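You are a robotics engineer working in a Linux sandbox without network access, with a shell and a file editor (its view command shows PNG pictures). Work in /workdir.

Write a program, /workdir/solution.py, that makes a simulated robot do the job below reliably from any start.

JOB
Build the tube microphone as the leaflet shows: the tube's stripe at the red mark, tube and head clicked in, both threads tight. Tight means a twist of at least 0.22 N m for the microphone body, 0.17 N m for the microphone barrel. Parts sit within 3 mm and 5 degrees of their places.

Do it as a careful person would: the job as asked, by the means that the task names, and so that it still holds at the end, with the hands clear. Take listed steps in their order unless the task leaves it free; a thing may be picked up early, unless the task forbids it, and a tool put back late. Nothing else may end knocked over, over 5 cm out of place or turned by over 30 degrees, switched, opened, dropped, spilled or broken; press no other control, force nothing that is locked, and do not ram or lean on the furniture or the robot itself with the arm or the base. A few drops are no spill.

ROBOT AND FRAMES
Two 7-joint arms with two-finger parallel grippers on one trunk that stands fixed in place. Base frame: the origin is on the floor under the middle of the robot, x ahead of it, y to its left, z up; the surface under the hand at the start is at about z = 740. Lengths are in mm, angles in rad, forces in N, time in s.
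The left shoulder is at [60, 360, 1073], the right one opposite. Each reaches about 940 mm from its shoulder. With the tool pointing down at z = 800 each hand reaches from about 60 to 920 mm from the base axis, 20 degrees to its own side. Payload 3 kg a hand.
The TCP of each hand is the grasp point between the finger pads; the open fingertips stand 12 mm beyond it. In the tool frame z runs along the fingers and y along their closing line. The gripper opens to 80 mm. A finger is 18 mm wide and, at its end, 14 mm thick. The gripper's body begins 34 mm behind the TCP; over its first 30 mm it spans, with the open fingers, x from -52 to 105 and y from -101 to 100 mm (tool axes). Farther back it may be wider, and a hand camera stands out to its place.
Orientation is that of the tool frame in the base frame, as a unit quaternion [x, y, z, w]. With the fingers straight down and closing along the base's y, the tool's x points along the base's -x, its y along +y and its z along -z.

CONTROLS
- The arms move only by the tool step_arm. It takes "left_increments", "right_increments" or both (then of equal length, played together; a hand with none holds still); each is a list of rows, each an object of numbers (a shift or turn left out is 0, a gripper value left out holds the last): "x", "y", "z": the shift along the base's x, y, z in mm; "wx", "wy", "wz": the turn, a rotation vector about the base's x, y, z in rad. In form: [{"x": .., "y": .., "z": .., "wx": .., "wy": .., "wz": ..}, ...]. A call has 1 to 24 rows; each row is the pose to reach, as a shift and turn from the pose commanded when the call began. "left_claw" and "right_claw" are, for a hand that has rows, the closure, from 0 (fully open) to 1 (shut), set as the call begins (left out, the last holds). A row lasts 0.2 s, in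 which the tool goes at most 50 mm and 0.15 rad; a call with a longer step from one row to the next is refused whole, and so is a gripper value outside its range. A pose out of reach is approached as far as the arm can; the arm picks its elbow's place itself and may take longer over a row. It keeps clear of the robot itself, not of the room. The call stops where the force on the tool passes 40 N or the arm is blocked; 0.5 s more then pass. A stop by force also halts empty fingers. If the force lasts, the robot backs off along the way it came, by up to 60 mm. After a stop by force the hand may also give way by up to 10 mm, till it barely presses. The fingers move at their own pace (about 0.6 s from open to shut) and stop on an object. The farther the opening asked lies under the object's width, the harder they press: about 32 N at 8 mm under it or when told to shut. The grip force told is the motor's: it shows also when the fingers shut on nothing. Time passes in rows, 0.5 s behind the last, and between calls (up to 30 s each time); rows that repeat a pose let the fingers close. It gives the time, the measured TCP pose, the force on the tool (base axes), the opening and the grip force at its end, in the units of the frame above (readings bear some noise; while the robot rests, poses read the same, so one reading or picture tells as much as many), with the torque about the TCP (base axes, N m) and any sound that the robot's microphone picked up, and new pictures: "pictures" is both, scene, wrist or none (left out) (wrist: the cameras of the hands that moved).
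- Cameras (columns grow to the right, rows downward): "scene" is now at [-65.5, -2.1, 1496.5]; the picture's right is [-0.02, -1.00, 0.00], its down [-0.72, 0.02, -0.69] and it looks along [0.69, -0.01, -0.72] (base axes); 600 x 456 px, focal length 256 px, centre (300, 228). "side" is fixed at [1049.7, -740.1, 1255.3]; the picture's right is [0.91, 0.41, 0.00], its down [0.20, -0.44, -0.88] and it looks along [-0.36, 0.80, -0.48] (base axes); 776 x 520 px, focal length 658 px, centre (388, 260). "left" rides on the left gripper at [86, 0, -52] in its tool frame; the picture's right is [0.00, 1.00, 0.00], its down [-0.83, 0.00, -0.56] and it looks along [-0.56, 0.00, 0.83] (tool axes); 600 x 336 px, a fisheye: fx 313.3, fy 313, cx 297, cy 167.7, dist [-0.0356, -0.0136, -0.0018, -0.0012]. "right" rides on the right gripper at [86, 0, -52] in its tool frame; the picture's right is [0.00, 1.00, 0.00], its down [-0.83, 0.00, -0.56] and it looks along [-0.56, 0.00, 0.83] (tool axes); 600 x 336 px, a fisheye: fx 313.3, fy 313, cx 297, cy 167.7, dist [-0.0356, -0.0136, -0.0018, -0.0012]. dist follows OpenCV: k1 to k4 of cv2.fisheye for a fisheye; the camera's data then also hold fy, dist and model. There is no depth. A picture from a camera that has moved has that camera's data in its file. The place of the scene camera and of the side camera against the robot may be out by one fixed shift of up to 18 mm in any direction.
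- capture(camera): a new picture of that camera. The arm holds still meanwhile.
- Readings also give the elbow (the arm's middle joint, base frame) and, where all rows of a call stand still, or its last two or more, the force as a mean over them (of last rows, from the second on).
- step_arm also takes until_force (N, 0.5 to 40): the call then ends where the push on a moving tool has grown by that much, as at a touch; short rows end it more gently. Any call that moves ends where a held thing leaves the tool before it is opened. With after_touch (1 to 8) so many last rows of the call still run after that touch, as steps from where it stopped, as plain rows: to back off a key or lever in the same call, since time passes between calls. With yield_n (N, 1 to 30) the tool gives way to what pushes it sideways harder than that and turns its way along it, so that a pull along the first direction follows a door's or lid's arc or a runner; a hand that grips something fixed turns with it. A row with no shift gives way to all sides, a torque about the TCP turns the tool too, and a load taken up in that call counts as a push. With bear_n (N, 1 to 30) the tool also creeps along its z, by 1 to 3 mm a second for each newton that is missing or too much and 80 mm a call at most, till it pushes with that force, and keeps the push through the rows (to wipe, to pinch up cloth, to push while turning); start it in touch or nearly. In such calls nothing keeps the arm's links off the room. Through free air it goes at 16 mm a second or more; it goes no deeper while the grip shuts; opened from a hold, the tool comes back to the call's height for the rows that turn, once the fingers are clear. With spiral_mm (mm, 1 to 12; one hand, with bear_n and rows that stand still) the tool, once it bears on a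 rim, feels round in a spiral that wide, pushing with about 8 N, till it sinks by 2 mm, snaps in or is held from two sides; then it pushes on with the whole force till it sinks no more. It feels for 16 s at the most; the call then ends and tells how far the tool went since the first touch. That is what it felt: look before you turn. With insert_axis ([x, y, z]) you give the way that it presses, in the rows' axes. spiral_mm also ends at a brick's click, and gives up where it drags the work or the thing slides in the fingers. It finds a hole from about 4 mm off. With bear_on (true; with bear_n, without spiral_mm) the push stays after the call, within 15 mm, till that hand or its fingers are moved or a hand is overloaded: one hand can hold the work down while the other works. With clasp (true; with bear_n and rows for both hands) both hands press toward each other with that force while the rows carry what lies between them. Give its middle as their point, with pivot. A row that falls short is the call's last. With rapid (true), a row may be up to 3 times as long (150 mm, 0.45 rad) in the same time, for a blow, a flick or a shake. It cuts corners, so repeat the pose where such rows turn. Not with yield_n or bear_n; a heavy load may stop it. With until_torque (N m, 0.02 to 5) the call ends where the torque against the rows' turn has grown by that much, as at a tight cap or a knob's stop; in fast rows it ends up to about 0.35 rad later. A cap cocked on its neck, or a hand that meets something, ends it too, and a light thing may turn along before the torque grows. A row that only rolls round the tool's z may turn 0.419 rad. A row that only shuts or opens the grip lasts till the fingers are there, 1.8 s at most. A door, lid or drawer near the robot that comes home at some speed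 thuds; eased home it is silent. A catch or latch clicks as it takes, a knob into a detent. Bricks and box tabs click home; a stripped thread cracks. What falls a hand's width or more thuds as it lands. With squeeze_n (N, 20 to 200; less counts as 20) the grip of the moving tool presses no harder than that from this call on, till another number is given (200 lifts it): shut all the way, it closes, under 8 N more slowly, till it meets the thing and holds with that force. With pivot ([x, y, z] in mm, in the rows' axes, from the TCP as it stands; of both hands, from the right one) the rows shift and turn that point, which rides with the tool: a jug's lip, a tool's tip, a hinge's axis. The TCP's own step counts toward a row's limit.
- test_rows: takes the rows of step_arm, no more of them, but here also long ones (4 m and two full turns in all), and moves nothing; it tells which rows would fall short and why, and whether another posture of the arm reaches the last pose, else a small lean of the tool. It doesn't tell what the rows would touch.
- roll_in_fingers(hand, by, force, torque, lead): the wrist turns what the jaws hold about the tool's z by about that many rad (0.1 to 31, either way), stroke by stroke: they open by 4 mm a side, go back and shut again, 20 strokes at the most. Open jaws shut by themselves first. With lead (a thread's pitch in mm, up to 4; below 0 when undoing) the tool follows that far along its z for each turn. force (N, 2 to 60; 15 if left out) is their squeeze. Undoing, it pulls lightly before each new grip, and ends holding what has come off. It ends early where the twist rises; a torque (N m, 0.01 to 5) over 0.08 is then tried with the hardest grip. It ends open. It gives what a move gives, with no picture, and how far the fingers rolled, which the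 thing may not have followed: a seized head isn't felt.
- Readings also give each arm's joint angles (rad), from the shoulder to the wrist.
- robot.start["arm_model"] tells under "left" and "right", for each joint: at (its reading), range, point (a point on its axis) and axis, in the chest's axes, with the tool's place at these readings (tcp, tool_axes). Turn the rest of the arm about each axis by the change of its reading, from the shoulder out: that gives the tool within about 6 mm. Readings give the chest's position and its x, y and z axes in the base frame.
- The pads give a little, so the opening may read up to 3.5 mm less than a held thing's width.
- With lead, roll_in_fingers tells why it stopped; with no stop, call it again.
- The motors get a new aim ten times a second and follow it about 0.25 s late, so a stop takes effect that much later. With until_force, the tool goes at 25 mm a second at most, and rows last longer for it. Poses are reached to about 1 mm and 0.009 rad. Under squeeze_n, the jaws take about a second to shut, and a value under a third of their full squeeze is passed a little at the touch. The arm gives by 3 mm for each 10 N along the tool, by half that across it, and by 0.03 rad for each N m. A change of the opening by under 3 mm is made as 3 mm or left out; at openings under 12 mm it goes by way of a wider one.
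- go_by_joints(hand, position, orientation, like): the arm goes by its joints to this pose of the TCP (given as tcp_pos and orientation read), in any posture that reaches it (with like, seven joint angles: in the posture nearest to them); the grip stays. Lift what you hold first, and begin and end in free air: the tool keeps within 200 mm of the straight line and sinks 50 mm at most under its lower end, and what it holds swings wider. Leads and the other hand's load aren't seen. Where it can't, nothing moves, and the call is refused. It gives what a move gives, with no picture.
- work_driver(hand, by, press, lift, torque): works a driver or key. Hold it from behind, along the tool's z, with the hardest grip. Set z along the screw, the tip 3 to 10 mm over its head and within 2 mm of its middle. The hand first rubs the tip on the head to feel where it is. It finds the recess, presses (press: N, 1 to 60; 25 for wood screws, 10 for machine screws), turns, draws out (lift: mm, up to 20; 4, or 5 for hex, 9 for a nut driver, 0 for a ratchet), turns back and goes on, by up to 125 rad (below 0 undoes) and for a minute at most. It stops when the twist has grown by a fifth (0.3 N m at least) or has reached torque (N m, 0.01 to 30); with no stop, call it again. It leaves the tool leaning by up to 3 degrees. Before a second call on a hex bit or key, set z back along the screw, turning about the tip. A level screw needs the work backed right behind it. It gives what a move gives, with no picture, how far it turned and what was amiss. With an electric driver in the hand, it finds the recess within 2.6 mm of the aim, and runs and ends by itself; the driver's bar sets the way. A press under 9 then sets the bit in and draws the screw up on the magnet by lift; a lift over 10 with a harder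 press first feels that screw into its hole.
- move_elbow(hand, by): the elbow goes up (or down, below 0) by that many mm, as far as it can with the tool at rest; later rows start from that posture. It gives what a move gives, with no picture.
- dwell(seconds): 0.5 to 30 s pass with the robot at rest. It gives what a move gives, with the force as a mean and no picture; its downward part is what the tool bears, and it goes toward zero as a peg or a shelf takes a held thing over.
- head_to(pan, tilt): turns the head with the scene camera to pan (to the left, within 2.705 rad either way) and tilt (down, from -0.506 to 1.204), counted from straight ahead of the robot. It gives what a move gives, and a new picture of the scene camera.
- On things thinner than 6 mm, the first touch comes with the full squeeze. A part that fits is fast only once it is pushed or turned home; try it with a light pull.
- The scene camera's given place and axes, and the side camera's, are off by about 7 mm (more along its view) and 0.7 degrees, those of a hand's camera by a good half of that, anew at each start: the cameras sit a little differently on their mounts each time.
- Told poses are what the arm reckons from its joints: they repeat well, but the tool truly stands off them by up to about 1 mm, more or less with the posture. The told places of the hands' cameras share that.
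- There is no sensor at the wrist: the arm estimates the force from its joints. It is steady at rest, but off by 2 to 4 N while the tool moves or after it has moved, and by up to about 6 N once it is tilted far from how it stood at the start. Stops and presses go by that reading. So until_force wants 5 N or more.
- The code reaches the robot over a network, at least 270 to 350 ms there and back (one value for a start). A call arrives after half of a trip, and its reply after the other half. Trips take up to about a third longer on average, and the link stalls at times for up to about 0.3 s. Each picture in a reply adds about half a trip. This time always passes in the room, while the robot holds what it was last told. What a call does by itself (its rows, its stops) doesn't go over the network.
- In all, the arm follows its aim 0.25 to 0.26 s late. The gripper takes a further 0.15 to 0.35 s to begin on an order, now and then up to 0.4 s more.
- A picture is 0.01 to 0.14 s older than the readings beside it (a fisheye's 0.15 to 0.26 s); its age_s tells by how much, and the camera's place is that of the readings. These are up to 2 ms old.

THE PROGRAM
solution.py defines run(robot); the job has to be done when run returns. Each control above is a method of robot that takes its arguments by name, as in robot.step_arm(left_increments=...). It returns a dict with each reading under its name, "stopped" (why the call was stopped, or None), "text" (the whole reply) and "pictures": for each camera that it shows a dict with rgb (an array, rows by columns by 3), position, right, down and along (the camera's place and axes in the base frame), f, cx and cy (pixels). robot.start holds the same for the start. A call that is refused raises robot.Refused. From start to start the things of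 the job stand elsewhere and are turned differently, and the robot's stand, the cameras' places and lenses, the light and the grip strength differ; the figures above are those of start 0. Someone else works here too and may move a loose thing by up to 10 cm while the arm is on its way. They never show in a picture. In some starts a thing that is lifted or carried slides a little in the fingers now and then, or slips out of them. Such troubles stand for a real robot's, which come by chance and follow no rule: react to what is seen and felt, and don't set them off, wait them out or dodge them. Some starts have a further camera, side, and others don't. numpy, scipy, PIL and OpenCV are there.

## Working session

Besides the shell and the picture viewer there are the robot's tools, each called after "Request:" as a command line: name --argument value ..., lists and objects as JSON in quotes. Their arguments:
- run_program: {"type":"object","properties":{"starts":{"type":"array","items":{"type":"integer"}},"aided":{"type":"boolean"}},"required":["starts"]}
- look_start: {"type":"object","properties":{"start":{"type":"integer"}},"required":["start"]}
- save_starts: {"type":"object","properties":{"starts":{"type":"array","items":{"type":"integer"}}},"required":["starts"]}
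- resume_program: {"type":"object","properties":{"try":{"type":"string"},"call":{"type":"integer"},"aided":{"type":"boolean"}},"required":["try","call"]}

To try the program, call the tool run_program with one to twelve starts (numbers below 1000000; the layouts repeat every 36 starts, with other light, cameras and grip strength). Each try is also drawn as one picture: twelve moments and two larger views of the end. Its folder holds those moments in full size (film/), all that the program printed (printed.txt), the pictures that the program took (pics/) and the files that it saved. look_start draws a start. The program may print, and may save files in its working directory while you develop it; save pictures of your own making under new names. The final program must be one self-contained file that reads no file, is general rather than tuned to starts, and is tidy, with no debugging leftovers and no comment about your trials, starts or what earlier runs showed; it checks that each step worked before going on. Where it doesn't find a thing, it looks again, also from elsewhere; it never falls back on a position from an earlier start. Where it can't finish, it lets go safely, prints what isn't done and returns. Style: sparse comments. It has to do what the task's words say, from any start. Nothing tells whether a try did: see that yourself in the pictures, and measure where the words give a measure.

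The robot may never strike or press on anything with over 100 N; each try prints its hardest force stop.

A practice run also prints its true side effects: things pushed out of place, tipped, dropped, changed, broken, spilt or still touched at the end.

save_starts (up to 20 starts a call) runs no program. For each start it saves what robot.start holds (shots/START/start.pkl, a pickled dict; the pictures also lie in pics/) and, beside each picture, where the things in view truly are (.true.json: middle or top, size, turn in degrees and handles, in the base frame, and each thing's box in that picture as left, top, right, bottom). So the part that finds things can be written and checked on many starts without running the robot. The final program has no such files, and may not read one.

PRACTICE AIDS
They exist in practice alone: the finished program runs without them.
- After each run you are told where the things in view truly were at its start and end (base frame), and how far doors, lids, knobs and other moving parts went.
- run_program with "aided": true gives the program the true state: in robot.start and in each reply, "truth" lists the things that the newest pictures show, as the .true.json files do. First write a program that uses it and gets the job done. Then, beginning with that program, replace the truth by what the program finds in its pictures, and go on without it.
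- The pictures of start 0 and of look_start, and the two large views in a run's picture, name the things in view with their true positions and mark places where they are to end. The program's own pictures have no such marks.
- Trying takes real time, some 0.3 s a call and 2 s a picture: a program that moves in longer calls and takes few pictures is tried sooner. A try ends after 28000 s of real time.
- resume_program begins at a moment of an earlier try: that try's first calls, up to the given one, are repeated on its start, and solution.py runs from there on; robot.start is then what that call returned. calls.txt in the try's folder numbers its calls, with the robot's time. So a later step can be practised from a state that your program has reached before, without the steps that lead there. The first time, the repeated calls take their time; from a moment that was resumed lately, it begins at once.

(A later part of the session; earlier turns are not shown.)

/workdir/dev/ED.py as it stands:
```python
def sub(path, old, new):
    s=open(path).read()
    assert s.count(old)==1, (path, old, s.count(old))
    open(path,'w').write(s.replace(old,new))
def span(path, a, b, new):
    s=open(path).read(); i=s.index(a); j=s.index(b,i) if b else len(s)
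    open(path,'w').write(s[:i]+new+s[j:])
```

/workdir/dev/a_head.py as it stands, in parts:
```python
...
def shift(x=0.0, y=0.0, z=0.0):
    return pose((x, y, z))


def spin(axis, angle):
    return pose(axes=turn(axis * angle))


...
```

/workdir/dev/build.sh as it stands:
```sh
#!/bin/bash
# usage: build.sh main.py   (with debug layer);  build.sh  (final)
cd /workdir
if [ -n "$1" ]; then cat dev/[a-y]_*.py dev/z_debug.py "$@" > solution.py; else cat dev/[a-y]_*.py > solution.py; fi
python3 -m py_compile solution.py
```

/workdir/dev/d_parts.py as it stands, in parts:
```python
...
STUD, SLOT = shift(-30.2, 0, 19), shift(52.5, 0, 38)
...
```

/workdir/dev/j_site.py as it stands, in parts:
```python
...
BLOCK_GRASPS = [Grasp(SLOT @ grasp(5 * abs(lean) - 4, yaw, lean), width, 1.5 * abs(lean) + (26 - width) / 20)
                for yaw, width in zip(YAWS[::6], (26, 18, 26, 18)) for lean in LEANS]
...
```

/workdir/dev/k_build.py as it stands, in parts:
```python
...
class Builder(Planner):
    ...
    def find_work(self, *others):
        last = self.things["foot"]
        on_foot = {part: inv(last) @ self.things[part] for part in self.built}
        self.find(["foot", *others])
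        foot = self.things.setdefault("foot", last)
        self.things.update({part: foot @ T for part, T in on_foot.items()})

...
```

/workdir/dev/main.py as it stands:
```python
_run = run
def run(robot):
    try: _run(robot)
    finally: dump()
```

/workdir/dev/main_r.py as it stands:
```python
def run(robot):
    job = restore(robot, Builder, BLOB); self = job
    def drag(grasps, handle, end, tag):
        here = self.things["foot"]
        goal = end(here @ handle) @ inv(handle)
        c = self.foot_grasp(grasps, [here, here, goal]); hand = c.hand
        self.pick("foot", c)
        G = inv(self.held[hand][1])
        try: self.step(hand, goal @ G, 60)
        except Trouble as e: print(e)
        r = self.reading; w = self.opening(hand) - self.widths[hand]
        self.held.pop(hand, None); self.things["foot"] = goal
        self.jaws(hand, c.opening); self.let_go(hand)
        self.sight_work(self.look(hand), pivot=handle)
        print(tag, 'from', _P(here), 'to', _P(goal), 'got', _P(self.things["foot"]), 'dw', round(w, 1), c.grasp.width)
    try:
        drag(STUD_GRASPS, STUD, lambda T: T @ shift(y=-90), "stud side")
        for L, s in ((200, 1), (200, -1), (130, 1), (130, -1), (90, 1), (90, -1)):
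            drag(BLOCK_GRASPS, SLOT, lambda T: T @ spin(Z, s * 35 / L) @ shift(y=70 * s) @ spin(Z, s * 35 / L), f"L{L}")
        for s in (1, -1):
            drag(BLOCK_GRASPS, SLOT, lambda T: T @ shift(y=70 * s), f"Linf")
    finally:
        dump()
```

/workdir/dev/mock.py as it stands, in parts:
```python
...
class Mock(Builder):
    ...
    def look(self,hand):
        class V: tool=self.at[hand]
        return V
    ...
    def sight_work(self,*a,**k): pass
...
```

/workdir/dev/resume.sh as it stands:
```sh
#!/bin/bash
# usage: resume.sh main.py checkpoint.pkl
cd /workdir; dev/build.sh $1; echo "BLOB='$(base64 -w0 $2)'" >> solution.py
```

```bash
cd /workdir/dev; sed -E 's/ +/ /g' $(ls -d ../runs/*start153 | tail -1)/log.txt | tail -16 | cut -c1-230; grep -h "claw': 1.0\|claw': 0.82" ../runs/022_start1{44,45,47,53}/log.txt -A3 | sed -E 's/ +/ /g' | grep -E " w (8|9|10|0)\." | cut -c1-200 | head -30
```

```text
[34] t90 step_arm left [ 0. 0. -40. 0. 0. 0.] {} -> [764.8 31.3 813.1] F [-0.4 -0.6 0.8] M [ 0.06 0.04 -0.02] w 25.9 0.0 
[35] t90 capture left {} -> [764.8 31.3 813.1] F [-0.4 -0.6 0.8] M [ 0.06 0.04 -0.02] w 25.9 0.0 
[35] fit group <lambda> 0.77 at [766.28 0.43 740.08] moved [ 0.99 -0.86 0.08] [ 0. -0. 0.15]
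[35] sight_work [766.28 0.43 740.08] hd -85 tilt 0 TRUE foot [768.0, 1.0, 762.0] yaw -86.0 tilt 0 z [740.0, 785.0]
[36] t92 step_arm left [-0.33 -1.15 0.28 0. -0. 0. ] {} -> [764.5 30.2 812.8] F [-0.4 -0.4 0.6] M [-0.06 0.19 -0.05] w 25.9 0.0 
[37] t93 step_arm left [0. 0. 0. 0. 0. 0.] {} -> [764.5 30.3 812.7] F [-0.5 -0.4 0.7] M [-0.07 0.18 -0.06] w 25.9 0.0 
[38] t94 step_arm left [ 0. -0. -15. 0. 0. 0.] {} -> [764.9 29.8 798.4] F [ 0.1 -0.3 0.7] M [ 0.01 0.04 -0.1 ] w 25.9 0.1 
[39] t96 step_arm left [ 0. -0. -25. 0. 0. 0.] {'until_force': 12} -> [764.9 30.1 772.5] F [ 0. -0.7 0.4] M [ 0.13 0.07 -0.06] w 25.9 0.1 
[40] t98 step_arm left [0. 0. 0. 0. 0. 0.] {'left_claw': 1.0} -> [764.8 30.6 772.7] F [-1.8 1.4 1.3] M [0.2 0.12 0. ] w 9.6 29.5 
[41] t100 step_arm left [-88.64 -5.87 -0.08 0. 0. -0. ] {} -> [703.6 26.1 772.8] F [ 0. -0.7 0.7] M [ 0.06 0.07 -0.14] w 0.0 22.6 stopped in row 6 (left hand): the held thing left the tool; 
[41] PRINT the foot has slipped out of the fingers
[42] t102 step_arm left [0. 0. 0. 0. 0. 0.] {'left_claw': 0.68} -> [703.7 26.2 772.6] F [-0.1 -0.9 0.8] M [ 0.18 0.04 -0.07] w 25.9 0.0 
[43] t103 step_arm left [-0.24 -0.01 60. 0. 0. 0. ] {} -> [702.8 26.2 832.4] F [-0.6 -0.7 -0.5] M [ 0.25 -0.06 -0.3 ] w 25.9 0.1 
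[44] t103 capture left {} -> [702.8 26.2 832.4] F [-0.6 -0.7 -0.5] M [ 0.25 -0.06 -0.3 ] w 25.9 0.1 
[44] fit group <lambda> 0.09 at [677.73 -8.78 740. ] moved [ 3.34 -0.12 0. ] [-0. -0. 0.44]
[44] PRINT calls 44 real 23
[41] t102 step_arm left [0. 0. 0. 0. 0. 0.] {'left_claw': 1.0} -> [803.4 36.5 775.1] F [-1.7 -0.5 1. ] M [0.19 0.05 0.1 ] w 9.7 29.0 
[42] t102 step_arm left [ 0. 0. 12. 0. 0. 0.] {} -> [802.5 36.3 776.7] F [ 0.3 -0.6 -20.3] M [ 0.17 -0.4 -0.03] w 9.7 29.3 
[43] t104 step_arm left [-48.77 -20.14 0.02 0. 0. 0.13] {} -> [755.7 15.7 788.1] F [ 3.5 -2.1 -16.1] M [-0.1 -0.02 0.02] w 9.4 28.2 
[44] t106 step_arm left [-48.77 -20.14 0.02 0. 0. 0.13] {} -> [708.5 -2.1 788.7] F [ 6.3 1.6 -13.7] M [ 0.15 0.12 -0.07] w 9.2 29.2 
[460] t1066 step_arm left [0. 0. 0. 0. 0. 0.] {'left_claw': 1.0} -> [589.9 331.9 953.8] F [-0.3 -0.3 1.8] M [-0.07 -0.09 0.11] w 9.9 29.0 
[461] t1068 step_arm left [ 0. 0. 25. 0. 0. 0.] {} -> [589.9 332.1 979.1] F [-0.2 -0.8 -0.5] M [ 0. 0.02 -0.17] w 9.9 29.0 
[462] t1069 go_by_joints left {} -> [ 589.5 331.6 1028.7] F [-0.6 0.5 -0.7] M [-0.06 -0.12 -0.01] w 9.9 29.2 
[463] t1072 go_by_joints left {} -> [ 627.1 -19.5 1018.4] F [ 0.7 -0.3 0.4] M [-0.07 0.05 -0.06] w 9.9 29.3 
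[98] t226 step_arm left [0. 0. 0. 0. 0. 0.] {'left_claw': 1.0} -> [859.7 10.5 776.6] F [-1.4 0. 1.1] M [-0.37 0.01 -0.03] w 9.2 44.7 
[99] t227 step_arm left [ 0. 0. 12. 0. 0. -0.] {} -> [859.5 10.9 778.8] F [ -5.8 -2.3 -18.6] M [-0.56 -0.19 -0.3 ] w 9.2 45.6 
[100] t229 step_arm left [-76.47 -12.97 -0.05 0. 0. -0.44] {} -> [784.2 -4.1 784. ] F [ 0. -2.4 -14.2] M [ 0.04 -0.01 0.28] w 9.2 44.9 
[101] t231 step_arm left [-76.47 -12.97 -0.05 0. 0. -0.44] {} -> [707.9 -15.4 788.8] F [ -0.6 -2.4 -15.7] M [-0.03 -0.18 0.15] w 9.2 44.6 
[599] t1295 step_arm left [0. 0. 0. 0. 0. 0.] {'left_claw': 1.0} -> [590. 281.5 953.8] F [0.6 0.9 1.6] M [-0.29 0.13 -0.01] w 10.0 44.7 
[600] t1296 step_arm left [ 0. 0. 25. 0. 0. 0.] {} -> [589.6 281.7 979. ] F [0.2 0.7 1. ] M [-0.48 0.01 0.17] w 10.0 45.4 
[601] t1297 go_by_joints left {} -> [ 589.1 281.7 1028.1] F [ 0.2 0.8 -0.3] M [-0.29 0.08 0.1 ] w 10.0 44.8 
[602] t1300 go_by_joints left {} -> [ 692.4 55. 1018.7] F [ 0.5 0.8 -0.5] M [-0.14 -0.04 0.12] w 10.0 45.1 
[37] t96 step_arm right [0. 0. 0. 0. 0. 0.] {'right_claw': 1.0} -> [ 882.9 -262.5 774.9] F [0.4 0.5 0.2] M [ 0.02 0.24 -0.13] w 9.4 45.2 
[38] t98 step_arm right [ 0. 0. 12. 0. 0. 0.] {} -> [ 881.2 -262.7 775.8] F [ -1.1 0.2 -18.6] M [-0.13 -0.14 -0.17] w 9.4 45.0 
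[39] t101 step_arm right [-107.94 91.3 -0.07 -0. 0. -0.03] {} -> [ 775.6 -170.5 782.9] F [ 3. 0.3 -15.4] M [ 0.15 0.26 -0.07] w 9.1 45.0 
[40] t104 step_arm right [-123.69 51.4 -0.07 -0. 0. 0.03] {} -> [ 650.5 -120.5 786.1] F [ -1. -1.7 -18.8] M [ 0.44 0.48 -0.04] w 9.4 45.4 
[107] t244 step_arm left [0. 0. 0. 0. 0. 0.] {'left_claw': 1.0} -> [ 651.4 -116.9 773.1] F [-0.5 0.2 0.8] M [ 0.08 -0.3 0.22] w 9.6 45.2 
[108] t245 step_arm left [ 0. 0. 12. 0. 0. 0.] {} -> [ 648.9 -115. 775.6] F [ 1. -0.8 -18.8] M [0.37 0.24 0.17] w 9.6 45.0 
[109] t247 step_arm left [-57.52 -10.23 -0.06 0. 0. 0.56] {} -> [ 592.6 -127. 784. ] F [ 1.1 -1.4 -20.9] M [0.53 0.67 0.25] w 9.6 45.0 
[110] t249 step_arm left [-23.28 6.63 -0.06 0. 0. 0.54] {} -> [ 569.8 -119.6 784.1] F [ 0.6 0.1 -20.1] M [0.01 0.44 0.08] w 9.6 45.4 
[403] t924 step_arm left [0. 0. 0. 0. 0. 0.] {'left_claw': 1.0} -> [590.1 331.9 954. ] F [1.1 0.6 0.1] M [-0.08 0.2 0.39] w 10.1 44.7 
[404] t925 step_arm left [ 0. 0. 25. 0. 0. 0.] {} -> [590.7 332.2 978.8] F [ 0.3 0.2 -1. ] M [-0.06 0.02 0.04] w 10.1 44.3 
[405] t926 go_by_joints left {} -> [ 590. 331.2 1028.9] F [ 0.9 0.1 -2. ] M [-0.05 0.05 -0.04] w 10.1 45.4 
[406] t928 go_by_joints left {} -> [ 684.6 119.1 1042.8] F [ 1. 0.2 -2.5] M [0.06 0.13 0.25] w 10.1 45.3 
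[41] t105 step_arm left [0. 0. 0. 0. 0. 0.] {'left_claw': 1.0} -> [765.8 30.7 772.7] F [-0.9 -0.1 0.8] M [ 0.17 -0.17 0.05] w 9.6 28.6 
[42] t106 step_arm left [ 0. 0. 12. 0. 0. 0.] {} -> [763.9 31.5 775. ] F [ -1.2 -1.4 -19.1] M [ 0.81 0.11 -0.23] w 9.6 29.0 
```

```bash
cd /workdir/dev; sed -i '/"stud side"/d' main_r.py; python3 - <<'E'
from ED import *
sub('main_r.py','''        for s in (1, -1):
            drag(BLOCK_GRASPS, SLOT, lambda T: T @ shift(y=70 * s), f"Linf")
''','''        for s in (1, -1):
            drag(BLOCK_GRASPS, SLOT, lambda T: T @ shift(x=50 * s), f"along")
        for s in (1, -1):
            drag(BLOCK_GRASPS, SLOT, lambda T: T @ spin(Z, -s * 0.2) @ shift(50 * s, -50 * s) @ spin(Z, -s * 0.2), f"diag")
''')
sub('main_r.py','((200, 1), (200, -1), (130, 1), (130, -1), (90, 1), (90, -1))','((220, -1), (220, 1), (125, -1), (125, 1), (80, -1), (80, 1))')
sub('main_r.py','''        self.sight_work(self.look(hand), pivot=handle)
''','''        try: self.sight_work(self.look(hand), pivot=handle)
        except Trouble: self.find_work()
''')
E
./resume.sh dev/main_r.py runs/022_start153/cp_29_foot.pkl
```

```text
(no output)
```

Request:
resume_program --try "022_start153" --call 29 --aided true

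```text
start 153: the program ran to its end; ended at 571 s after 241 calls; force stops 5, the hardest at 46 N; side effects: none; picture: runs/035_start153/film.png
truly, at the start (base frame, mm): microphone foot middle [768.0, 1.0, 762.0], turned -86.0 degrees; shock washer middle [677.0, -182.0, 747.0], turned 158.0 degrees; tube damper ring middle [754.0, -157.0, 746.0], turned -82.0 degrees; pop shield middle [590.0, 332.0, 852.0], turned 90.0 degrees; microphone body middle [542.0, -41.0, 764.0], turned 86.0 degrees; microphone tube middle [801.0, 160.0, 756.0], turned -35.0 degrees; microphone barrel middle [593.0, -328.0, 766.0], turned 76.0 degrees; capsule head middle [748.0, 295.0, 765.0], turned -139.0 degrees; leaflet middle [368.0, -16.0, 873.0], turned 89.0 degrees; drum head middle [440.0, -655.0, 809.0], turned -90.0 degrees
truly, at the end (base frame, mm): microphone foot middle [634.0, 45.0, 762.0], turned -172.0 degrees; shock washer middle [677.0, -182.0, 747.0], turned 158.0 degrees; tube damper ring middle [754.0, -157.0, 746.0], turned -82.0 degrees; pop shield middle [590.0, 332.0, 852.0], turned 90.0 degrees; microphone body middle [542.0, -41.0, 764.0], turned 85.0 degrees; microphone tube middle [801.0, 160.0, 756.0], turned -35.0 degrees; microphone barrel middle [593.0, -328.0, 766.0], turned 76.0 degrees; capsule head middle [748.0, 295.0, 765.0], turned -139.0 degrees
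[47] L220 from [767.29   1.75 740.  ] hd -85 tilt 0 to [714.09   5.97 740.  ] hd -104 tilt 0 got [720.3    0.83 739.45] hd -108 tilt 0 dw 0.7 26
[84] L220 from [720.3    0.83 739.45] hd -108 tilt 0 to [772.99  -7.62 739.45] hd -90 tilt 0 got [727.47  -2.86 740.  ] hd -104 tilt 0 dw 0.0 26
[102] L125 from [727.47  -2.86 740.  ] hd -104 tilt 0 to [691.83  17.37 740.  ] hd -136 tilt 0 got [690.95  16.12 739.86] hd -136 tilt 0 dw 0.0 26
[138] L125 from [690.95  16.12 739.86] hd -136 tilt 0 to [726.56  -4.17 739.86] hd -104 tilt 0 got [697.1   11.66 740.  ] hd -129 tilt 0 dw 0.4 26
[155] L80 from [697.1   11.66 740.  ] hd -129 tilt 0 to [686.07  34.67 740.  ] hd -179 tilt 0 got [679.91  46.25 739.78] hd -163 tilt 0 dw 4.1 26
[190] L80 from [679.91  46.25 739.78] hd -163 tilt 0 to [697.    27.3  739.78] hd -113 tilt 0 got [683.03  41.37 740.  ] hd -158 tilt 0 dw 0.7 26
[204] along from [683.03  41.37 740.  ] hd -158 tilt 0 to [636.8   22.33 740.  ] hd -158 tilt 0 got [637.22  20.36 739.57] hd -158 tilt 0 dw 0.0 26
[218] along from [637.22  20.36 739.57] hd -158 tilt 0 to [683.55  39.16 739.57] hd -158 tilt 0 got [681.33  39.56 739.77] hd -157 tilt 0 dw 0.0 26
[232] diag from [681.33  39.56 739.77] hd -157 tilt 0 to [626.63  58.46 739.77] hd 180 tilt 0 got [621.01  53.57 739.9 ] hd 179 tilt 0 dw 0.0 26
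[270] diag from [621.01  53.57 739.9 ] hd 179 tilt 0 to [675.6   34.37 739.9 ] hd -158 tilt 0 got [633.35  45.94 740.  ] hd -172 tilt 0 dw 0.4 26
[270] calls 270 real 361
```

```bash
cd /workdir/dev; ls -la; wc -l [a-y]_*.py z_debug.py; cat build.sh main.py main_r.py
```

```text
total 260
drwxr-xr-x 4 agent agent  4096 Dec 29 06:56 .
drwxr-xr-x 9 agent agent  4096 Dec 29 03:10 ..
-rw-r--r-- 1 agent agent   288 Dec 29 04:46 ED.py
-rw-r--r-- 1 agent agent   913 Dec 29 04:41 Tfind.py
-rw-r--r-- 1 agent agent  1193 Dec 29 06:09 Tload.py
-rw-r--r-- 1 agent agent   858 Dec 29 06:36 Tring.py
-rw-r--r-- 1 agent agent   879 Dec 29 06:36 Tslide.py
-rw-r--r-- 1 agent agent  1054 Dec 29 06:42 Tstand.py
-rw-r--r-- 1 agent agent  1876 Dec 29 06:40 a_head.py
-rwxr-xr-x 1 agent agent   204 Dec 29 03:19 all.sh
-rw-r--r-- 1 agent agent  5637 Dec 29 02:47 b_solids.py
-rw-r--r-- 1 agent agent  1977 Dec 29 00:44 base0.py
-rwxr-xr-x 1 agent agent   242 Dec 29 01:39 build.sh
-rw-r--r-- 1 agent agent  8319 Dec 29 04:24 c_fit.py
-rw-r--r-- 1 agent agent  3975 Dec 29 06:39 d_parts.py
-rw-r--r-- 1 agent agent  4210 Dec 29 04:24 dv.py
-rw-r--r-- 1 agent agent  8898 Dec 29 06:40 e_find.py
-rw-r--r-- 1 agent agent  1290 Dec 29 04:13 ev.py
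-rw-r--r-- 1 agent agent  5828 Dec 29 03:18 f_arm.py
-rw-r--r-- 1 agent agent 11581 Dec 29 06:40 g_rig.py
-rw-r--r-- 1 agent agent  7162 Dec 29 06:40 h_scout.py
-rw-r--r-- 1 agent agent  1912 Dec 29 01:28 headings.pkl
-rw-r--r-- 1 agent agent 15118 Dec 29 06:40 i_hands.py
-rw-r--r-- 1 agent agent  6733 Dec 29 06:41 j_site.py
-rw-r--r-- 1 agent agent 15185 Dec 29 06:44 k_build.py
-rw-r--r-- 1 agent agent  1264 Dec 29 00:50 kin0.py
-rwxr-xr-x 1 agent agent   406 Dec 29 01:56 lg.sh
-rw-r--r-- 1 agent agent    68 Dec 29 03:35 main.py
-rw-r--r-- 1 agent agent   776 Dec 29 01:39 main_a.py
-rw-r--r-- 1 agent agent   957 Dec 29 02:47 main_b.py
-rw-r--r-- 1 agent agent  2558 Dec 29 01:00 main_close.py
-rw-r--r-- 1 agent agent    68 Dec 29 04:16 main_full.py
-rw-r--r-- 1 agent agent  1308 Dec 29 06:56 main_r.py
-rw-r--r-- 1 agent agent   858 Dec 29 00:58 main_survey.py
-rw-r--r-- 1 agent agent   884 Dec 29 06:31 main_x.py
-rw-r--r-- 1 agent agent  4951 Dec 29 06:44 mock.py
-rw-r--r-- 1 agent agent   660 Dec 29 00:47 mont.py
-rw-r--r-- 1 agent agent  1793 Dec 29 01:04 mounts.pkl
-rw-r--r-- 1 agent agent  1399 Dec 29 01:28 off.py
drwxr-xr-x 2 agent agent  4096 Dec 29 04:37 old
drwxr-xr-x 2 agent agent  4096 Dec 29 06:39 old2
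-rwxr-xr-x 1 agent agent   130 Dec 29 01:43 resume.sh
-rw-r--r-- 1 agent agent  1680 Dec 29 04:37 sv.py
-rw-r--r-- 1 agent agent  1243 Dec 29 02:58 top.py
-rw-r--r-- 1 agent agent   278 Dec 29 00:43 truth.py
-rw-r--r-- 1 agent agent  6360 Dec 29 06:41 z_debug.py
   95 a_head.py
  162 b_solids.py
  175 c_fit.py
   64 d_parts.py
  162 e_find.py
  117 f_arm.py
  223 g_rig.py
  148 h_scout.py
  285 i_hands.py
  131 j_site.py
  309 k_build.py
  101 z_debug.py
 1972 total
#!/bin/bash
# usage: build.sh main.py   (with debug layer);  build.sh  (final)
cd /workdir
if [ -n "$1" ]; then cat dev/[a-y]_*.py dev/z_debug.py "$@" > solution.py; else cat dev/[a-y]_*.py > solution.py; fi
python3 -m py_compile solution.py
_run = run
def run(robot):
    try: _run(robot)
    finally: dump()
def run(robot):
    job = restore(robot, Builder, BLOB); self = job
    def drag(grasps, handle, end, tag):
        here = self.things["foot"]
        goal = end(here @ handle) @ inv(handle)
        c = self.foot_grasp(grasps, [here, here, goal]); hand = c.hand
        self.pick("foot", c)
        G = inv(self.held[hand][1])
        try: self.step(hand, goal @ G, 60)
        except Trouble as e: print(e)
        r = self.reading; w = self.opening(hand) - self.widths[hand]
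        self.held.pop(hand, None); self.things["foot"] = goal
        self.jaws(hand, c.opening); self.let_go(hand)
        try: self.sight_work(self.look(hand), pivot=handle)
        except Trouble: self.find_work()
        print(tag, 'from', _P(here), 'to', _P(goal), 'got', _P(self.things["foot"]), 'dw', round(w, 1), c.grasp.width)
    try:
        for L, s in ((220, -1), (220, 1), (125, -1), (125, 1), (80, -1), (80, 1)):
            drag(BLOCK_GRASPS, SLOT, lambda T: T @ spin(Z, s * 35 / L) @ shift(y=70 * s) @ spin(Z, s * 35 / L), f"L{L}")
        for s in (1, -1):
            drag(BLOCK_GRASPS, SLOT, lambda T: T @ shift(x=50 * s), f"along")
        for s in (1, -1):
            drag(BLOCK_GRASPS, SLOT, lambda T: T @ spin(Z, -s * 0.2) @ shift(50 * s, -50 * s) @ spin(Z, -s * 0.2), f"diag")
    finally:
        dump()
```

```bash
cd /workdir/dev; cat a_head.py d_parts.py f_arm.py g_rig.py
```

```text
"""Builds the tube microphone. Lengths are in mm, angles in rad, poses are 4x4 matrices."""
import re
from collections import namedtuple
from functools import cached_property

import cv2
import numpy as np
from scipy.spatial.transform import Rotation

TABLE = 740.0
HANDS = ("left", "right")
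OTHER = {"left": "right", "right": "left"}
X, Y, Z = np.eye(3)


class Trouble(Exception):
    """A step did not work."""


class Refusal(Trouble):
    """The robot did not accept a call."""


class FootMoved(Trouble):
    """The foot is not where it was last seen."""


def second(pair):
    return pair[1]


# ---------------------------------------------------------------- geometry

def unit(v):
    return v / np.linalg.norm(v, axis=-1, keepdims=True)


def turn(vector):
    return Rotation.from_rotvec(np.array(vector, float)).as_matrix()


def rotvec(matrix):
    return Rotation.from_matrix(matrix).as_rotvec()


def pose(place=(0, 0, 0), axes=np.eye(3)):
    T = np.eye(4)
    T[:3, :3], T[:3, 3] = axes, place
    return T


def shift(x=0.0, y=0.0, z=0.0):
    return pose((x, y, z))


def spin(axis, angle):
    return pose(axes=turn(axis * angle))


def inv(T):
    return np.linalg.inv(T)


def put(T, points):
    return np.asarray(points, float) @ T[:3, :3].T + T[:3, 3]


def moved(T, by):
    return shift(*by) @ T


def bearing(v):
    return np.arctan2(v[1], v[0])


def wrap(angle):
    return (angle + np.pi) % (2 * np.pi) - np.pi


def between(a, b):
    return np.arccos(np.clip(np.dot(unit(a), unit(b)), -1, 1))


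def gap(A, B):
    return np.linalg.norm(A[:3, 3] - B[:3, 3])


def blend(A, B, share):
    return pose(A[:3, 3] + share * (B[:3, 3] - A[:3, 3]), turn(share * rotvec(B[:3, :3] @ A[:3, :3].T)) @ A[:3, :3])


def line(a, b, step):
    count = max(2, int(np.ceil(np.linalg.norm(np.subtract(b, a)) / step)) + 1)
    return np.linspace(a, b, count)



# ---------------------------------------------------------------- the parts
# Each has z along its axis as built.

STUD, SLOT = shift(-30.2, 0, 19), shift(52.5, 0, 38)
BOARD = shift(y=-96) @ spin(X, -np.pi / 6)
PIN_HOLES = [(8.75 * np.cos(a), 8.75 * np.sin(a), 48, 1.5) for a in (np.arange(8) + 0.5) * np.pi / 4]
SHAPES = {
    "foot": Group(painted("black", Box((-85.3, 85.3), (-55, 55), (0, 16.3))),
                  painted("black", Plain(np.eye(4), Box((-80, 80), (-50, 50), (0, 19)))),
                  painted("steel", Placed(STUD, Cone(0, 25, 5, rims=(1,)))),
                  painted("steel", Placed(SLOT, Box((-9, 9), (-13, 13), (-19, 0)))),
                  Placed(SLOT, Drawing([rectangle((-3, 3), (-7.2, 7.2), 0)]))),
    "washer": Group(painted("black", Cone(0, 14, 21.5)), Drawing(circles=[(0, 0, 14, 5.5)])),
    "body": Group(painted("white", Plain(np.eye(4), Cone(0, 6, 25))), Cone(0, 26.6, 26.3),
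                  painted("brass", Cone(26.6, 32.3, 22.4, rims=(0,))), painted("white", Cone(32.3, 48, 19.8)),
                  Drawing([rectangle((11.4, 20), (-1.4, 1.4), 48)], [*PIN_HOLES, (0, 0, 0, 5)])),
    "tube": Group(Cone(-14, 0, 3.6, rims=(0,)), painted("brown", Cone(0, 16, 16.4)),
                  Cone(16, 44, 13.4, rims=(), clear=True), painted("steel", Plain(np.eye(4), Cone(16, 46, 10))),
                  Plain(np.eye(4), Ball(44, 14)), Dome(46, 10.9)),
    "ring": Group(painted("red", Cone(0, 12, 19.5, bore=13.5))),
    "barrel": Group(Cone(0, 4, 26.2, bore=22.5), painted("white", Cone(4, 82, 26.2, rims=(1,))),
                    Cone(82, 86, 26.2, rims=(1,)), painted("white", Cone(86, 94.5, 26.2, 23.5, rims=())),
                    Cone(94.5, 99, 23.5, 13, rims=()), Cone(99, 104, 12.1), Drawing(circles=[(0, 0, 104, 6.3)])),
    "head": Group(painted("steel", Ball(0, 24.6)), Cone(-5.2, 5.2, 25), painted("steel", Cone(-36.4, -21, 11.6)),
                  painted("brass", Cone(-46.4, -36.4, 5.9, rims=(0,)))),
    "shield": Group(painted("black", Placed(shift(z=180) @ spin(Y, np.pi / 2),
                                            Group(Cone(-4.9, 4.9, 40, bore=35), Cone(-1, 1, 35, rims=())))),
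                    painted("black", Box((-6.3, 6.3), (-6.3, 6.3), (85, 123))), Cone(19.5, 140, 3.6, rims=()),
                    Box((-9, 9), (-11.2, 11.2), (18, 19.5)), Plain(np.eye(4), Box((-2, 2), (-6, 6), (0, 18)))),
    "rack": Group(painted("wood", Box((-85, 85), (-25, 25), (0, 20))),
                  painted("steel", Box((-71, -53), (-11.2, 11.2), (20, 21.5))),
                  Drawing(circles=[(0, 0, 20, 6), (62, 0, 20, 9.5)])),
    "leaflet": Group(painted("white", Placed(BOARD, Box((-210, 210), (0, 4), (0, 304)))),
                     Plain(shift(y=97) @ spin(X, 0.155), Box((-210, 210), (-8, 0), (0, 266)))),
}
EXTENT = {"foot": 105, "washer": 26, "body": 56, "tube": 62, "ring": 24, "barrel": 110, "head": 52, "shield": 225,
          "rack": 92, "leaflet": 340}
ROUND = ("washer", "body", "tube", "ring", "barrel", "head")
MIDDLE = {"tube": 8, "barrel": 48, "body": 24, "shield": 170}
SLACK = {"leaflet": 10, "shield": 12}


def lying(height, degrees):
    return shift(z=height) @ spin(Y, np.radians(degrees))


UPRIGHT = np.eye(4)
# The ways a thing can rest on the table, the usual one first.
RESTS = {"leaflet": [UPRIGHT], "rack": [UPRIGHT], "foot": [UPRIGHT], "ring": [UPRIGHT], "barrel": [lying(26, 90), UPRIGHT],
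         "body": [UPRIGHT, lying(26, 90), lying(48, 180)], "tube": [lying(18, 96)], "head": [lying(25, tilt) for tilt in (90, 66, 125, 160)],
         "washer": [UPRIGHT], "shield": [lying(9, 91) @ shift(z=-170) @ shift(x=3)]}


def bulk(name):
    """Small balls that line a part."""
    span = np.arange(-220, 221, 10)
    points = np.stack(np.meshgrid(span, span, span + 5), -1).reshape(-1, 3)
    points = points[abs(SHAPES[name].distance(points) + 3) < 5]
    return np.c_[points, np.full(len(points), 5)]


BULK = {name: bulk(name) for name in (*ROUND, "foot", "shield")}

# ---------------------------------------------------------------- the arms

LINKS = np.array([(0, 0, 0), (0, 0, 0), (0, 0, 316), (82.5, 0, 0), (-82.5, 0, 384), (0, 0, 0), (-88, 0, 107)])
CAMERA = pose((86.3, 0, -51.3), turn(Y * -0.597) @ turn(Z * np.pi / 2))
DOWN = spin(Y, np.pi)
STRETCH = 0.55  # the elbow is straight a little under this angle

# Balls (link, x, y, z, radius) that cover the right arm with room to spare; the left one is its mirror image.
ARM_BALLS = np.array([
    (2, 0, 0, -150, 80), (2, 30, 0, -50, 85), (3, 0, 35, 0, 78), (3, 0, -35, 0, 78), (3, -82, 0, 85, 78),
    (4, 0, 0, -230, 74), (4, 0, 45, -170, 68), (4, 0, 80, -115, 55), (4, 0, 80, -60, 58), (4, 0, 75, 0, 68),
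    (5, 0, 0, 0, 64), (5, -44, 0, 0, 60), (5, -88, 0, -45, 56), (5, -88, 0, 0, 56), (5, -88, 0, 45, 55),
    (6, 0, 0, -28, 54), (6, 0, 62, -26, 40), (6, 0, -62, -26, 40)])


def lattice(xs, ys, zs, radius):
    return np.array([(x, y, z, radius) for x in xs for y in ys for z in zs], float)


PALM_BALLS = np.vstack([
    lattice((-20, 0, 20), np.linspace(-94, 94, 11), (-42,), 9),
    lattice((-14, 14), np.linspace(-86, 86, 7), (-64, -88), 19),
    lattice((-47,), (-13, 13), (-41, -67), 6),
    lattice((80, 96), (-9, 9), (-52, -72), 10), lattice((55,), (0,), (-80,), 12)])
OUTER_BALLS = np.vstack([lattice((0,), np.linspace(-80, 80, 5), (-66,), 32), [(88, 0, -64, 24), (-32, 0, -56, 22)]])
FINGER = np.vstack([lattice((-6, 6), (3, 11), (9, -3), 3), lattice((-4, 4), (14,), (-15,), 7),
                    lattice((-4, 4), (19,), (-27,), 8)])


def hand_balls(opening):
    finger = FINGER + (0, opening / 2, 0, 0)
    return np.vstack([PALM_BALLS, finger, finger * (1, -1, 1, 1)])


def hand_solid(opening):
    half = opening / 2
    fingers = [Box((-11, 11), sorted((s * (half - 1), s * (half + thick))), zs)
               for s in (-1, 1) for thick, zs in ((16, (-12, 14)), (28, (-36, -10)))]
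    return Group(Box((-30, 30), (-102, 102), (-100, -34)), *fingers)


class Arm:
    """Kinematics, for many postures at once."""

    def __init__(self, name, start):
        model = start["arm_model"][name]
        self.name, self.side = name, 1 if name == "left" else -1
        self.shoulder = np.add(start["chest position"], model["point"][0])
        self.low, self.high = np.array(model["range"]).T
        self.low[3], self.middle = STRETCH, (self.low[6] + self.high[6]) / 2
        self.axes = np.array([-self.side * Z, Y] * 3 + [-self.side * Z])

    def frames(self, Q):
        """The frames of the seven links and of the tool."""
        Q = np.reshape(Q, (-1, 7))
        steps = np.tile(np.eye(4), (len(Q), 8, 1, 1))
        steps[:, :7, :3, :3] = turn((Q[..., None] * self.axes).reshape(-1, 3)).reshape(-1, 7, 3, 3)
        steps[:, :, :3, 3] = np.vstack([self.shoulder, LINKS[1:], 100 * Z])
        for k in range(1, 8):
            steps[:, k] = steps[:, k - 1] @ steps[:, k]
        return steps

    def tool(self, q):
        return self.frames(q)[0, 7]

    def solve(self, goals, Q, rounds):
        """Moves the postures to the goals by least joint motion, as the robot does. Also tells which got there."""
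        Q = np.array(Q, float).reshape(-1, 7)
        goals = np.broadcast_to(goals, (len(Q), 4, 4))
        todo = np.arange(len(Q))
        for _ in range(rounds + 1):
            F = self.frames(Q[todo])
            tip = F[:, 7, :3, 3]
            error = np.c_[(goals[todo, :3, 3] - tip) / 300, rotvec(goals[todo, :3, :3] @ F[:, 7, :3, :3].mT)]
            off = np.linalg.norm(error, axis=1) > 1e-3
            todo, F, tip, error = todo[off], F[off], tip[off], error[off]
            if not len(todo):
                break
            axes = np.einsum("nkij,kj->nki", F[:, :7, :3, :3], self.axes)
            JT = np.concatenate([np.cross(axes, tip[:, None] - F[:, :7, :3, 3]) / 300, axes], 2)
            step = (JT @ np.linalg.solve(JT.mT @ JT + 3e-4 * np.eye(6), error[..., None]))[..., 0]
            Q[todo] += step / np.maximum(1, abs(step).max(1, keepdims=True) / 0.5)
            Q[:, :6] = np.clip(Q[:, :6], self.low[:6], self.high[:6])
        reached = np.ones(len(Q), bool)
        reached[todo] = False
        return Q, reached

    def postures(self, goals):
        """Postures with the elbow up, out and in that reach the goals, and the goal that each reaches."""
        swings = np.array([0.0, 0.6, 1.1, 1.5, -0.5, -0.9])
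        offset = goals[:, :3, 3] - 207 * goals[:, :3, 2] - self.shoulder
        near = np.flatnonzero(np.linalg.norm(offset, axis=1) < 810)
        index, swing = np.repeat(near, len(swings)), np.tile(swings, len(near))
        if not len(index):
            return np.zeros((0, 7)), index
        Q = np.tile([0, 0.4, 0, 2.0, 0, 0.9, 0], (len(index), 1))
        Q[:, 0] = -self.side * bearing(offset[index].T) - 0.75 * swing
        Q[:, 1:6] += np.c_[0.6 * swing ** 2, swing, 0 * swing, -swing, 0.3 * swing ** 2]
        twist = self.frames(Q)[:, 7, :3, :3].mT @ goals[index, :3, :3]
        Q[:, 6] = -self.side * np.arctan2(twist[:, 1, 0] - twist[:, 0, 1], twist[:, 0, 0] + twist[:, 1, 1])
        Q, reached = self.solve(goals[index], Q, 20)
        Q[:, 6] = self.middle + wrap(Q[:, 6] - self.middle)
        return Q[reached], index[reached]

    def ease(self, Q):
        return np.minimum(Q - self.low, self.high - Q).min(-1)

    def balls(self, Q, in_hand):
        """Centres and radii of the arm's balls, followed by the ones given in the tool frame."""
        F = self.frames(Q)
        link = F[:, ARM_BALLS[:, 0].astype(int)]
        local = ARM_BALLS[:, 1:4] * (1, -self.side, 1)
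        arm = np.einsum("nkij,kj->nki", link[..., :3, :3], local) + link[..., :3, 3]
        hand = in_hand[:, :3] @ F[:, 7, :3, :3].mT + F[:, 7, None, :3, 3]
        return np.concatenate([arm, hand], 1), np.r_[ARM_BALLS[:, 4], in_hand[:, 3]]


# ---------------------------------------------------------------- planning and moving

TRUNK = Box((-300, 150), (-460, 460), (0, 1150))
SELF = (ARM_BALLS[:, 0] == 4) & (ARM_BALLS[:, 3] < -50)
LET_SLIP = "left the tool"  # a move also ends with these words when the part has only stirred in the fingers


class Rig:
    """The robot with what it knows of the table."""

    def __init__(self, robot):
        self.robot, self.reading = robot, dict(robot.start)
        self.arms = {hand: Arm(hand, robot.start) for hand in HANDS}
        self.mounts = {hand: np.eye(4) for hand in HANDS}
        self.bias = {hand: np.zeros(3) for hand in HANDS}
        self.at = {hand: self.told(hand) for hand in HANDS}
        self.casts = dict.fromkeys(HANDS)
        self.things, self.built, self.fences = {}, ["foot"], []
        self.held = {}  # hand: (part, its pose in the tool frame)
        self.widths, self.snapped = {}, False
        self.random, self.whim = np.random.default_rng(0), 0.0  # whim makes a second try differ from the first

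    def call(self, control, **arguments):
        try:
            reply = getattr(self.robot, control)(**arguments)
        except self.robot.Refused as refusal:
            raise Refusal(f"{control} was refused: {refusal}") from None
        self.reading.update(reply)
        sounds = re.findall("snap|pop", " ".join(re.findall("heard:.*", reply["text"])))
        self.snapped = sounds[-1] == "snap" if sounds else self.snapped
        return reply

    def told(self, hand):
        axes = Rotation.from_quat(self.reading[f"{hand}_orientation"]).as_matrix()
        return pose(self.reading[f"{hand}_tcp_pos"] + self.bias[hand], axes)

    def joints(self, hand):
        return np.array(self.reading[f"{hand}_joint angles"])

    def opening(self, hand):
        return self.reading[f"{hand}_grip_width"]

    def look(self, hand):
        view = View(self.call("capture", camera=hand)["pictures"][hand], self.mounts[hand])
        self.at[hand] = view.tool = view.told @ inv(CAMERA)
        self.bias[hand] = view.tool[:3, 3] - self.reading[f"{hand}_tcp_pos"]
        view.hand, view.opening, view.cast = hand, self.opening(hand), self.casts[hand]
        view.blockers = [(view.tool, hand_solid(view.opening))]
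        return view

    def clearance(self, hand, Q, opening, load=None, floor=TABLE, skip=(), partner=None):
        """Least distance of the arm, the hand and its load from everything else, for each posture."""
        in_hand = hand_balls(opening)
        n, palm, fingers = np.cumsum([len(ARM_BALLS), len(PALM_BALLS), 2 * len(FINGER)])
        if load:
            name, grip = load
            in_hand = np.vstack([in_hand, np.c_[put(grip, BULK[name][:, :3]), BULK[name][:, 3]]])
        centres, radii = self.arms[hand].balls(Q, in_hand)
        radii[n:palm] += 2
        room = centres[..., 2] - radii - floor
        room[:, palm:] += 1
        room[:, fingers:] += 10

        other, things = OTHER[hand], dict(self.things)
        if other in self.held and other not in skip:
            things[self.held[other][0]] = self.at[other] @ self.held[other][1]
        for name, T in things.items():
            if name not in skip:
                near = np.linalg.norm(centres - T[:3, 3], axis=-1) - radii < EXTENT[name] + 30
                found = SHAPES[name].distance(put(inv(T), centres[near])) - SLACK.get(name, 0)
                room[near] = np.minimum(room[near], found - np.broadcast_to(radii, near.shape)[near])
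        for box in self.fences:
            room = np.minimum(room, box.distance(centres) - radii)

        if other not in skip:
            others, sizes = self.arms[other].balls(self.joints(other) if partner is None else partner, OUTER_BALLS)
            for centre, size in zip(others[0], sizes):
                if (abs(centre - centres[:, :n]).max(-1) < 330).any():
                    room = np.minimum(room, np.linalg.norm(centres - centre, axis=-1) - radii - size)
        room[:, 9:] = np.minimum(room[:, 9:], TRUNK.distance(centres[:, 9:]) - radii[9:])
        for k in np.flatnonzero(SELF):
            own = np.linalg.norm(centres[:, n:] - centres[:, k, None], axis=-1) - radii[n:] - radii[k]
            room[:, n:] = np.minimum(room[:, n:], own)
        return room.min(1)

    def plan(self, hand, paths, opening, load=None, from_here=False, **options):
        """Rates straight-line paths of the tool, and gives the best posture to begin each in."""
        arm, paths = self.arms[hand], np.array(paths)
        first, index = arm.postures(paths[:, 0])
        if from_here:
            first, index = np.tile(self.joints(hand), (len(paths), 1)), np.arange(len(paths))
        Q, ease, room = first, np.full(len(first), 0.4), np.full(len(first), 20.0)
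        for k in range(paths.shape[1]):
            if len(Q):
                Q, reached = arm.solve(paths[index, k], Q, 8)
                ease = np.minimum(ease, arm.ease(Q))
                keep = reached & (ease > 0.06)
                if keep.any():
                    room[keep] = np.minimum(room[keep], self.clearance(hand, Q[keep], opening, load, **options))
                keep &= room > 0
                first, index, Q, ease, room = (a[keep] for a in (first, index, Q, ease, room))
        merit = (np.sqrt(ease / 0.4) + np.sqrt(room / 20) - 0.1 * abs(first[:, 4])
                 - 0.03 * abs(first - self.joints(hand)).max(1) + self.random.uniform(0, self.whim, len(first)))
        scores, postures = np.full(len(paths), -np.inf), np.zeros((len(paths), 7))
        order = np.argsort(merit)
        scores[index[order]], postures[index[order]] = merit[order], first[order]
        return scores, postures

    def lifts(self, hand, q, room):
        """Postures higher and higher over q, that keep off things and off the end of the arm's reach."""
        arm, chain = self.arms[hand], [q]
        ways = np.vstack([(0, 0, 50), circle(20, 45, 15)[0], circle(45, 35, 35)[0]])
        while len(chain) < 10 and arm.tool(chain[-1])[2, 3] < 1130:
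            Q, reached = arm.solve(np.array([moved(arm.tool(chain[-1]), way) for way in ways]), [chain[-1]] * len(ways), 10)
            least = np.min([room(Q + share * (chain[-1] - Q)) for share in (0, 0.25, 0.5, 0.75)], axis=0)
            good = reached & (arm.ease(Q) > 0.03) & (least > min(room(chain[-1])[0] - 2, 3))
            if not good.any():
                break
            chain.append(Q[np.argmax(np.where(good, np.minimum(room(Q), 22) + 0.2 * ways[:, 2], -np.inf))])
        return chain

    def route(self, hand, goal):
        """Postures that lead to the goal clear of everything, as low as may be."""
        arm = self.arms[hand]
        room = lambda Q: self.clearance(hand, Q, self.opening(hand), self.held.get(hand), TABLE + 30)
        free = lambda a, b: room(line(a, b, 0.03)).min() > min(room([a, b]).min() - 2, 15)
        ups, downs = (self.lifts(hand, end, room) for end in (self.joints(hand), goal))
        pairs = sorted(np.ndindex(len(ups), len(downs)), key=lambda pair: sum(pair) + max(pair))
        stops = next((ups[:i + 1] + downs[j::-1] for i, j in pairs
                      if room([ups[i], downs[j]]).min() > 8 and free(ups[i], downs[j])), None)
        for _ in range(200 if stops is None else 0):
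            via = np.clip((ups[-1] + downs[-1]) / 2 + self.random.normal(0, 0.5, 7), arm.low + 0.1, arm.high - 0.1)
            if room(via)[0] > 20 and free(ups[-1], via) and free(via, downs[-1]):
                stops = [*ups, via, *downs[::-1]]
                break
        if stops is None:
            raise Trouble(f"there is no clear way for the {hand} arm")
        for k in range(len(stops) - 2, 0, -1):
            if between(*np.diff([arm.tool(q)[:3, 3] for q in stops[k - 1:k + 2]], axis=0) + 1e-6) < 0.1 and free(*stops[k - 1:k + 2:2]):
                del stops[k]
        return stops[1:]

    def slack(self, hand):
        return self.reading[f"{hand}_finger_force"] < 0.5

    def check_grip(self, hand):
        if hand in self.held and (self.slack(hand) or self.opening(hand) < self.widths[hand] - 4):
            raise Trouble(f"the {self.held.pop(hand)[0]} has slipped out of the fingers")

    def hop(self, hand, q, splits=2):
        T = self.arms[hand].tool(q)
        try:
            stopped = self.call("go_by_joints", hand=hand, position=T[:3, 3].tolist(), like=q.tolist(),
                                orientation=Rotation.from_matrix(T[:3, :3]).as_quat().tolist())["stopped"]
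        except Refusal:
            if not splits:
                return self.glide(hand, T)
            self.hop(hand, (self.joints(hand) + q) / 2, splits - 1)
            return self.hop(hand, q, splits - 1)
        self.at[hand] = self.told(hand)
        self.check_grip(hand)
        if splits and LET_SLIP in str(stopped):
            self.hop(hand, q, splits - 1)
        elif stopped:
            raise Trouble(stopped)

    def swing(self, hand, goal):
        """Moves the joints evenly to a posture."""
        hops = int(np.ceil((abs(goal - self.joints(hand)) / ([0.9] * 6 + [2.5]) - 0.01).max()))
        for q in np.linspace(self.joints(hand), goal, hops + 1)[1:]:
            self.hop(hand, q)

    def travel(self, hand, goal):
        for stop in self.route(hand, goal):
            self.swing(hand, stop)

    def go(self, hand, paths, costs=0.0, **options):
        """Travels to the beginning of the best of these paths, and tells which it is."""
        scores, postures = self.plan(hand, paths, self.opening(hand), self.held.get(hand), **options)
        best = np.argmax(scores - costs)
        if scores[best] == -np.inf:
            raise Trouble(f"the {hand} arm can't get there")
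        self.travel(hand, postures[best])
        return best

    def step(self, hand, goal, speed=120, rest=0, **options):
        """One straight move of the tool. Tells why it was stopped, if it was."""
        for _ in range(3):
            here = self.at[hand]
            way = np.r_[goal[:3, 3] - here[:3, 3], rotvec(goal[:3, :3] @ here[:3, :3].T)]
            count = max(np.linalg.norm(way[:3]) / (0.2 * speed), np.linalg.norm(way[3:]) / 0.12, 1)
            count = min(int(np.ceil(count)), 24 - rest)
            rows = [dict(zip(("x", "y", "z", "wx", "wy", "wz"), (way * min(1, (k + 1) / count)).tolist()))
                    for k in range(count + rest)]
            stopped = self.call("step_arm", **{f"{hand}_increments": rows}, **options)["stopped"]
            self.at[hand] = self.told(hand) if stopped or "bear_n" in options else goal
            self.check_grip(hand)
            if LET_SLIP not in str(stopped):
                break
        return stopped

    def glide(self, hand, goal, speed=120):
        """Moves the tool in a straight line through free air."""
        for _ in range(3):
            stopped = self.step(hand, goal, speed)
            if stopped:
                raise Trouble(stopped)
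            if gap(self.told(hand), goal) < 3:
                return
            self.at[hand] = self.told(hand)
        raise Trouble(f"the {hand} arm fell short")

    def jaws(self, hand, opening, squeeze=200):
        if abs(self.opening(hand) - opening) > 1:
            claw = {f"{hand}_claw": float(np.clip(1 - opening / 80, 0, 1))}
            self.step(hand, self.at[hand], rest=2, squeeze_n=squeeze, **claw)

    def park(self, hand):
        side = self.arms[hand].side
        spot = shift(400, 520 * side, 1130)
        if gap(self.at[hand], spot) > 20:
            self.go(hand, [[spot @ spin(Z, side * yaw) @ DOWN] for yaw in (0.4, -1.2, -2.4)])
```

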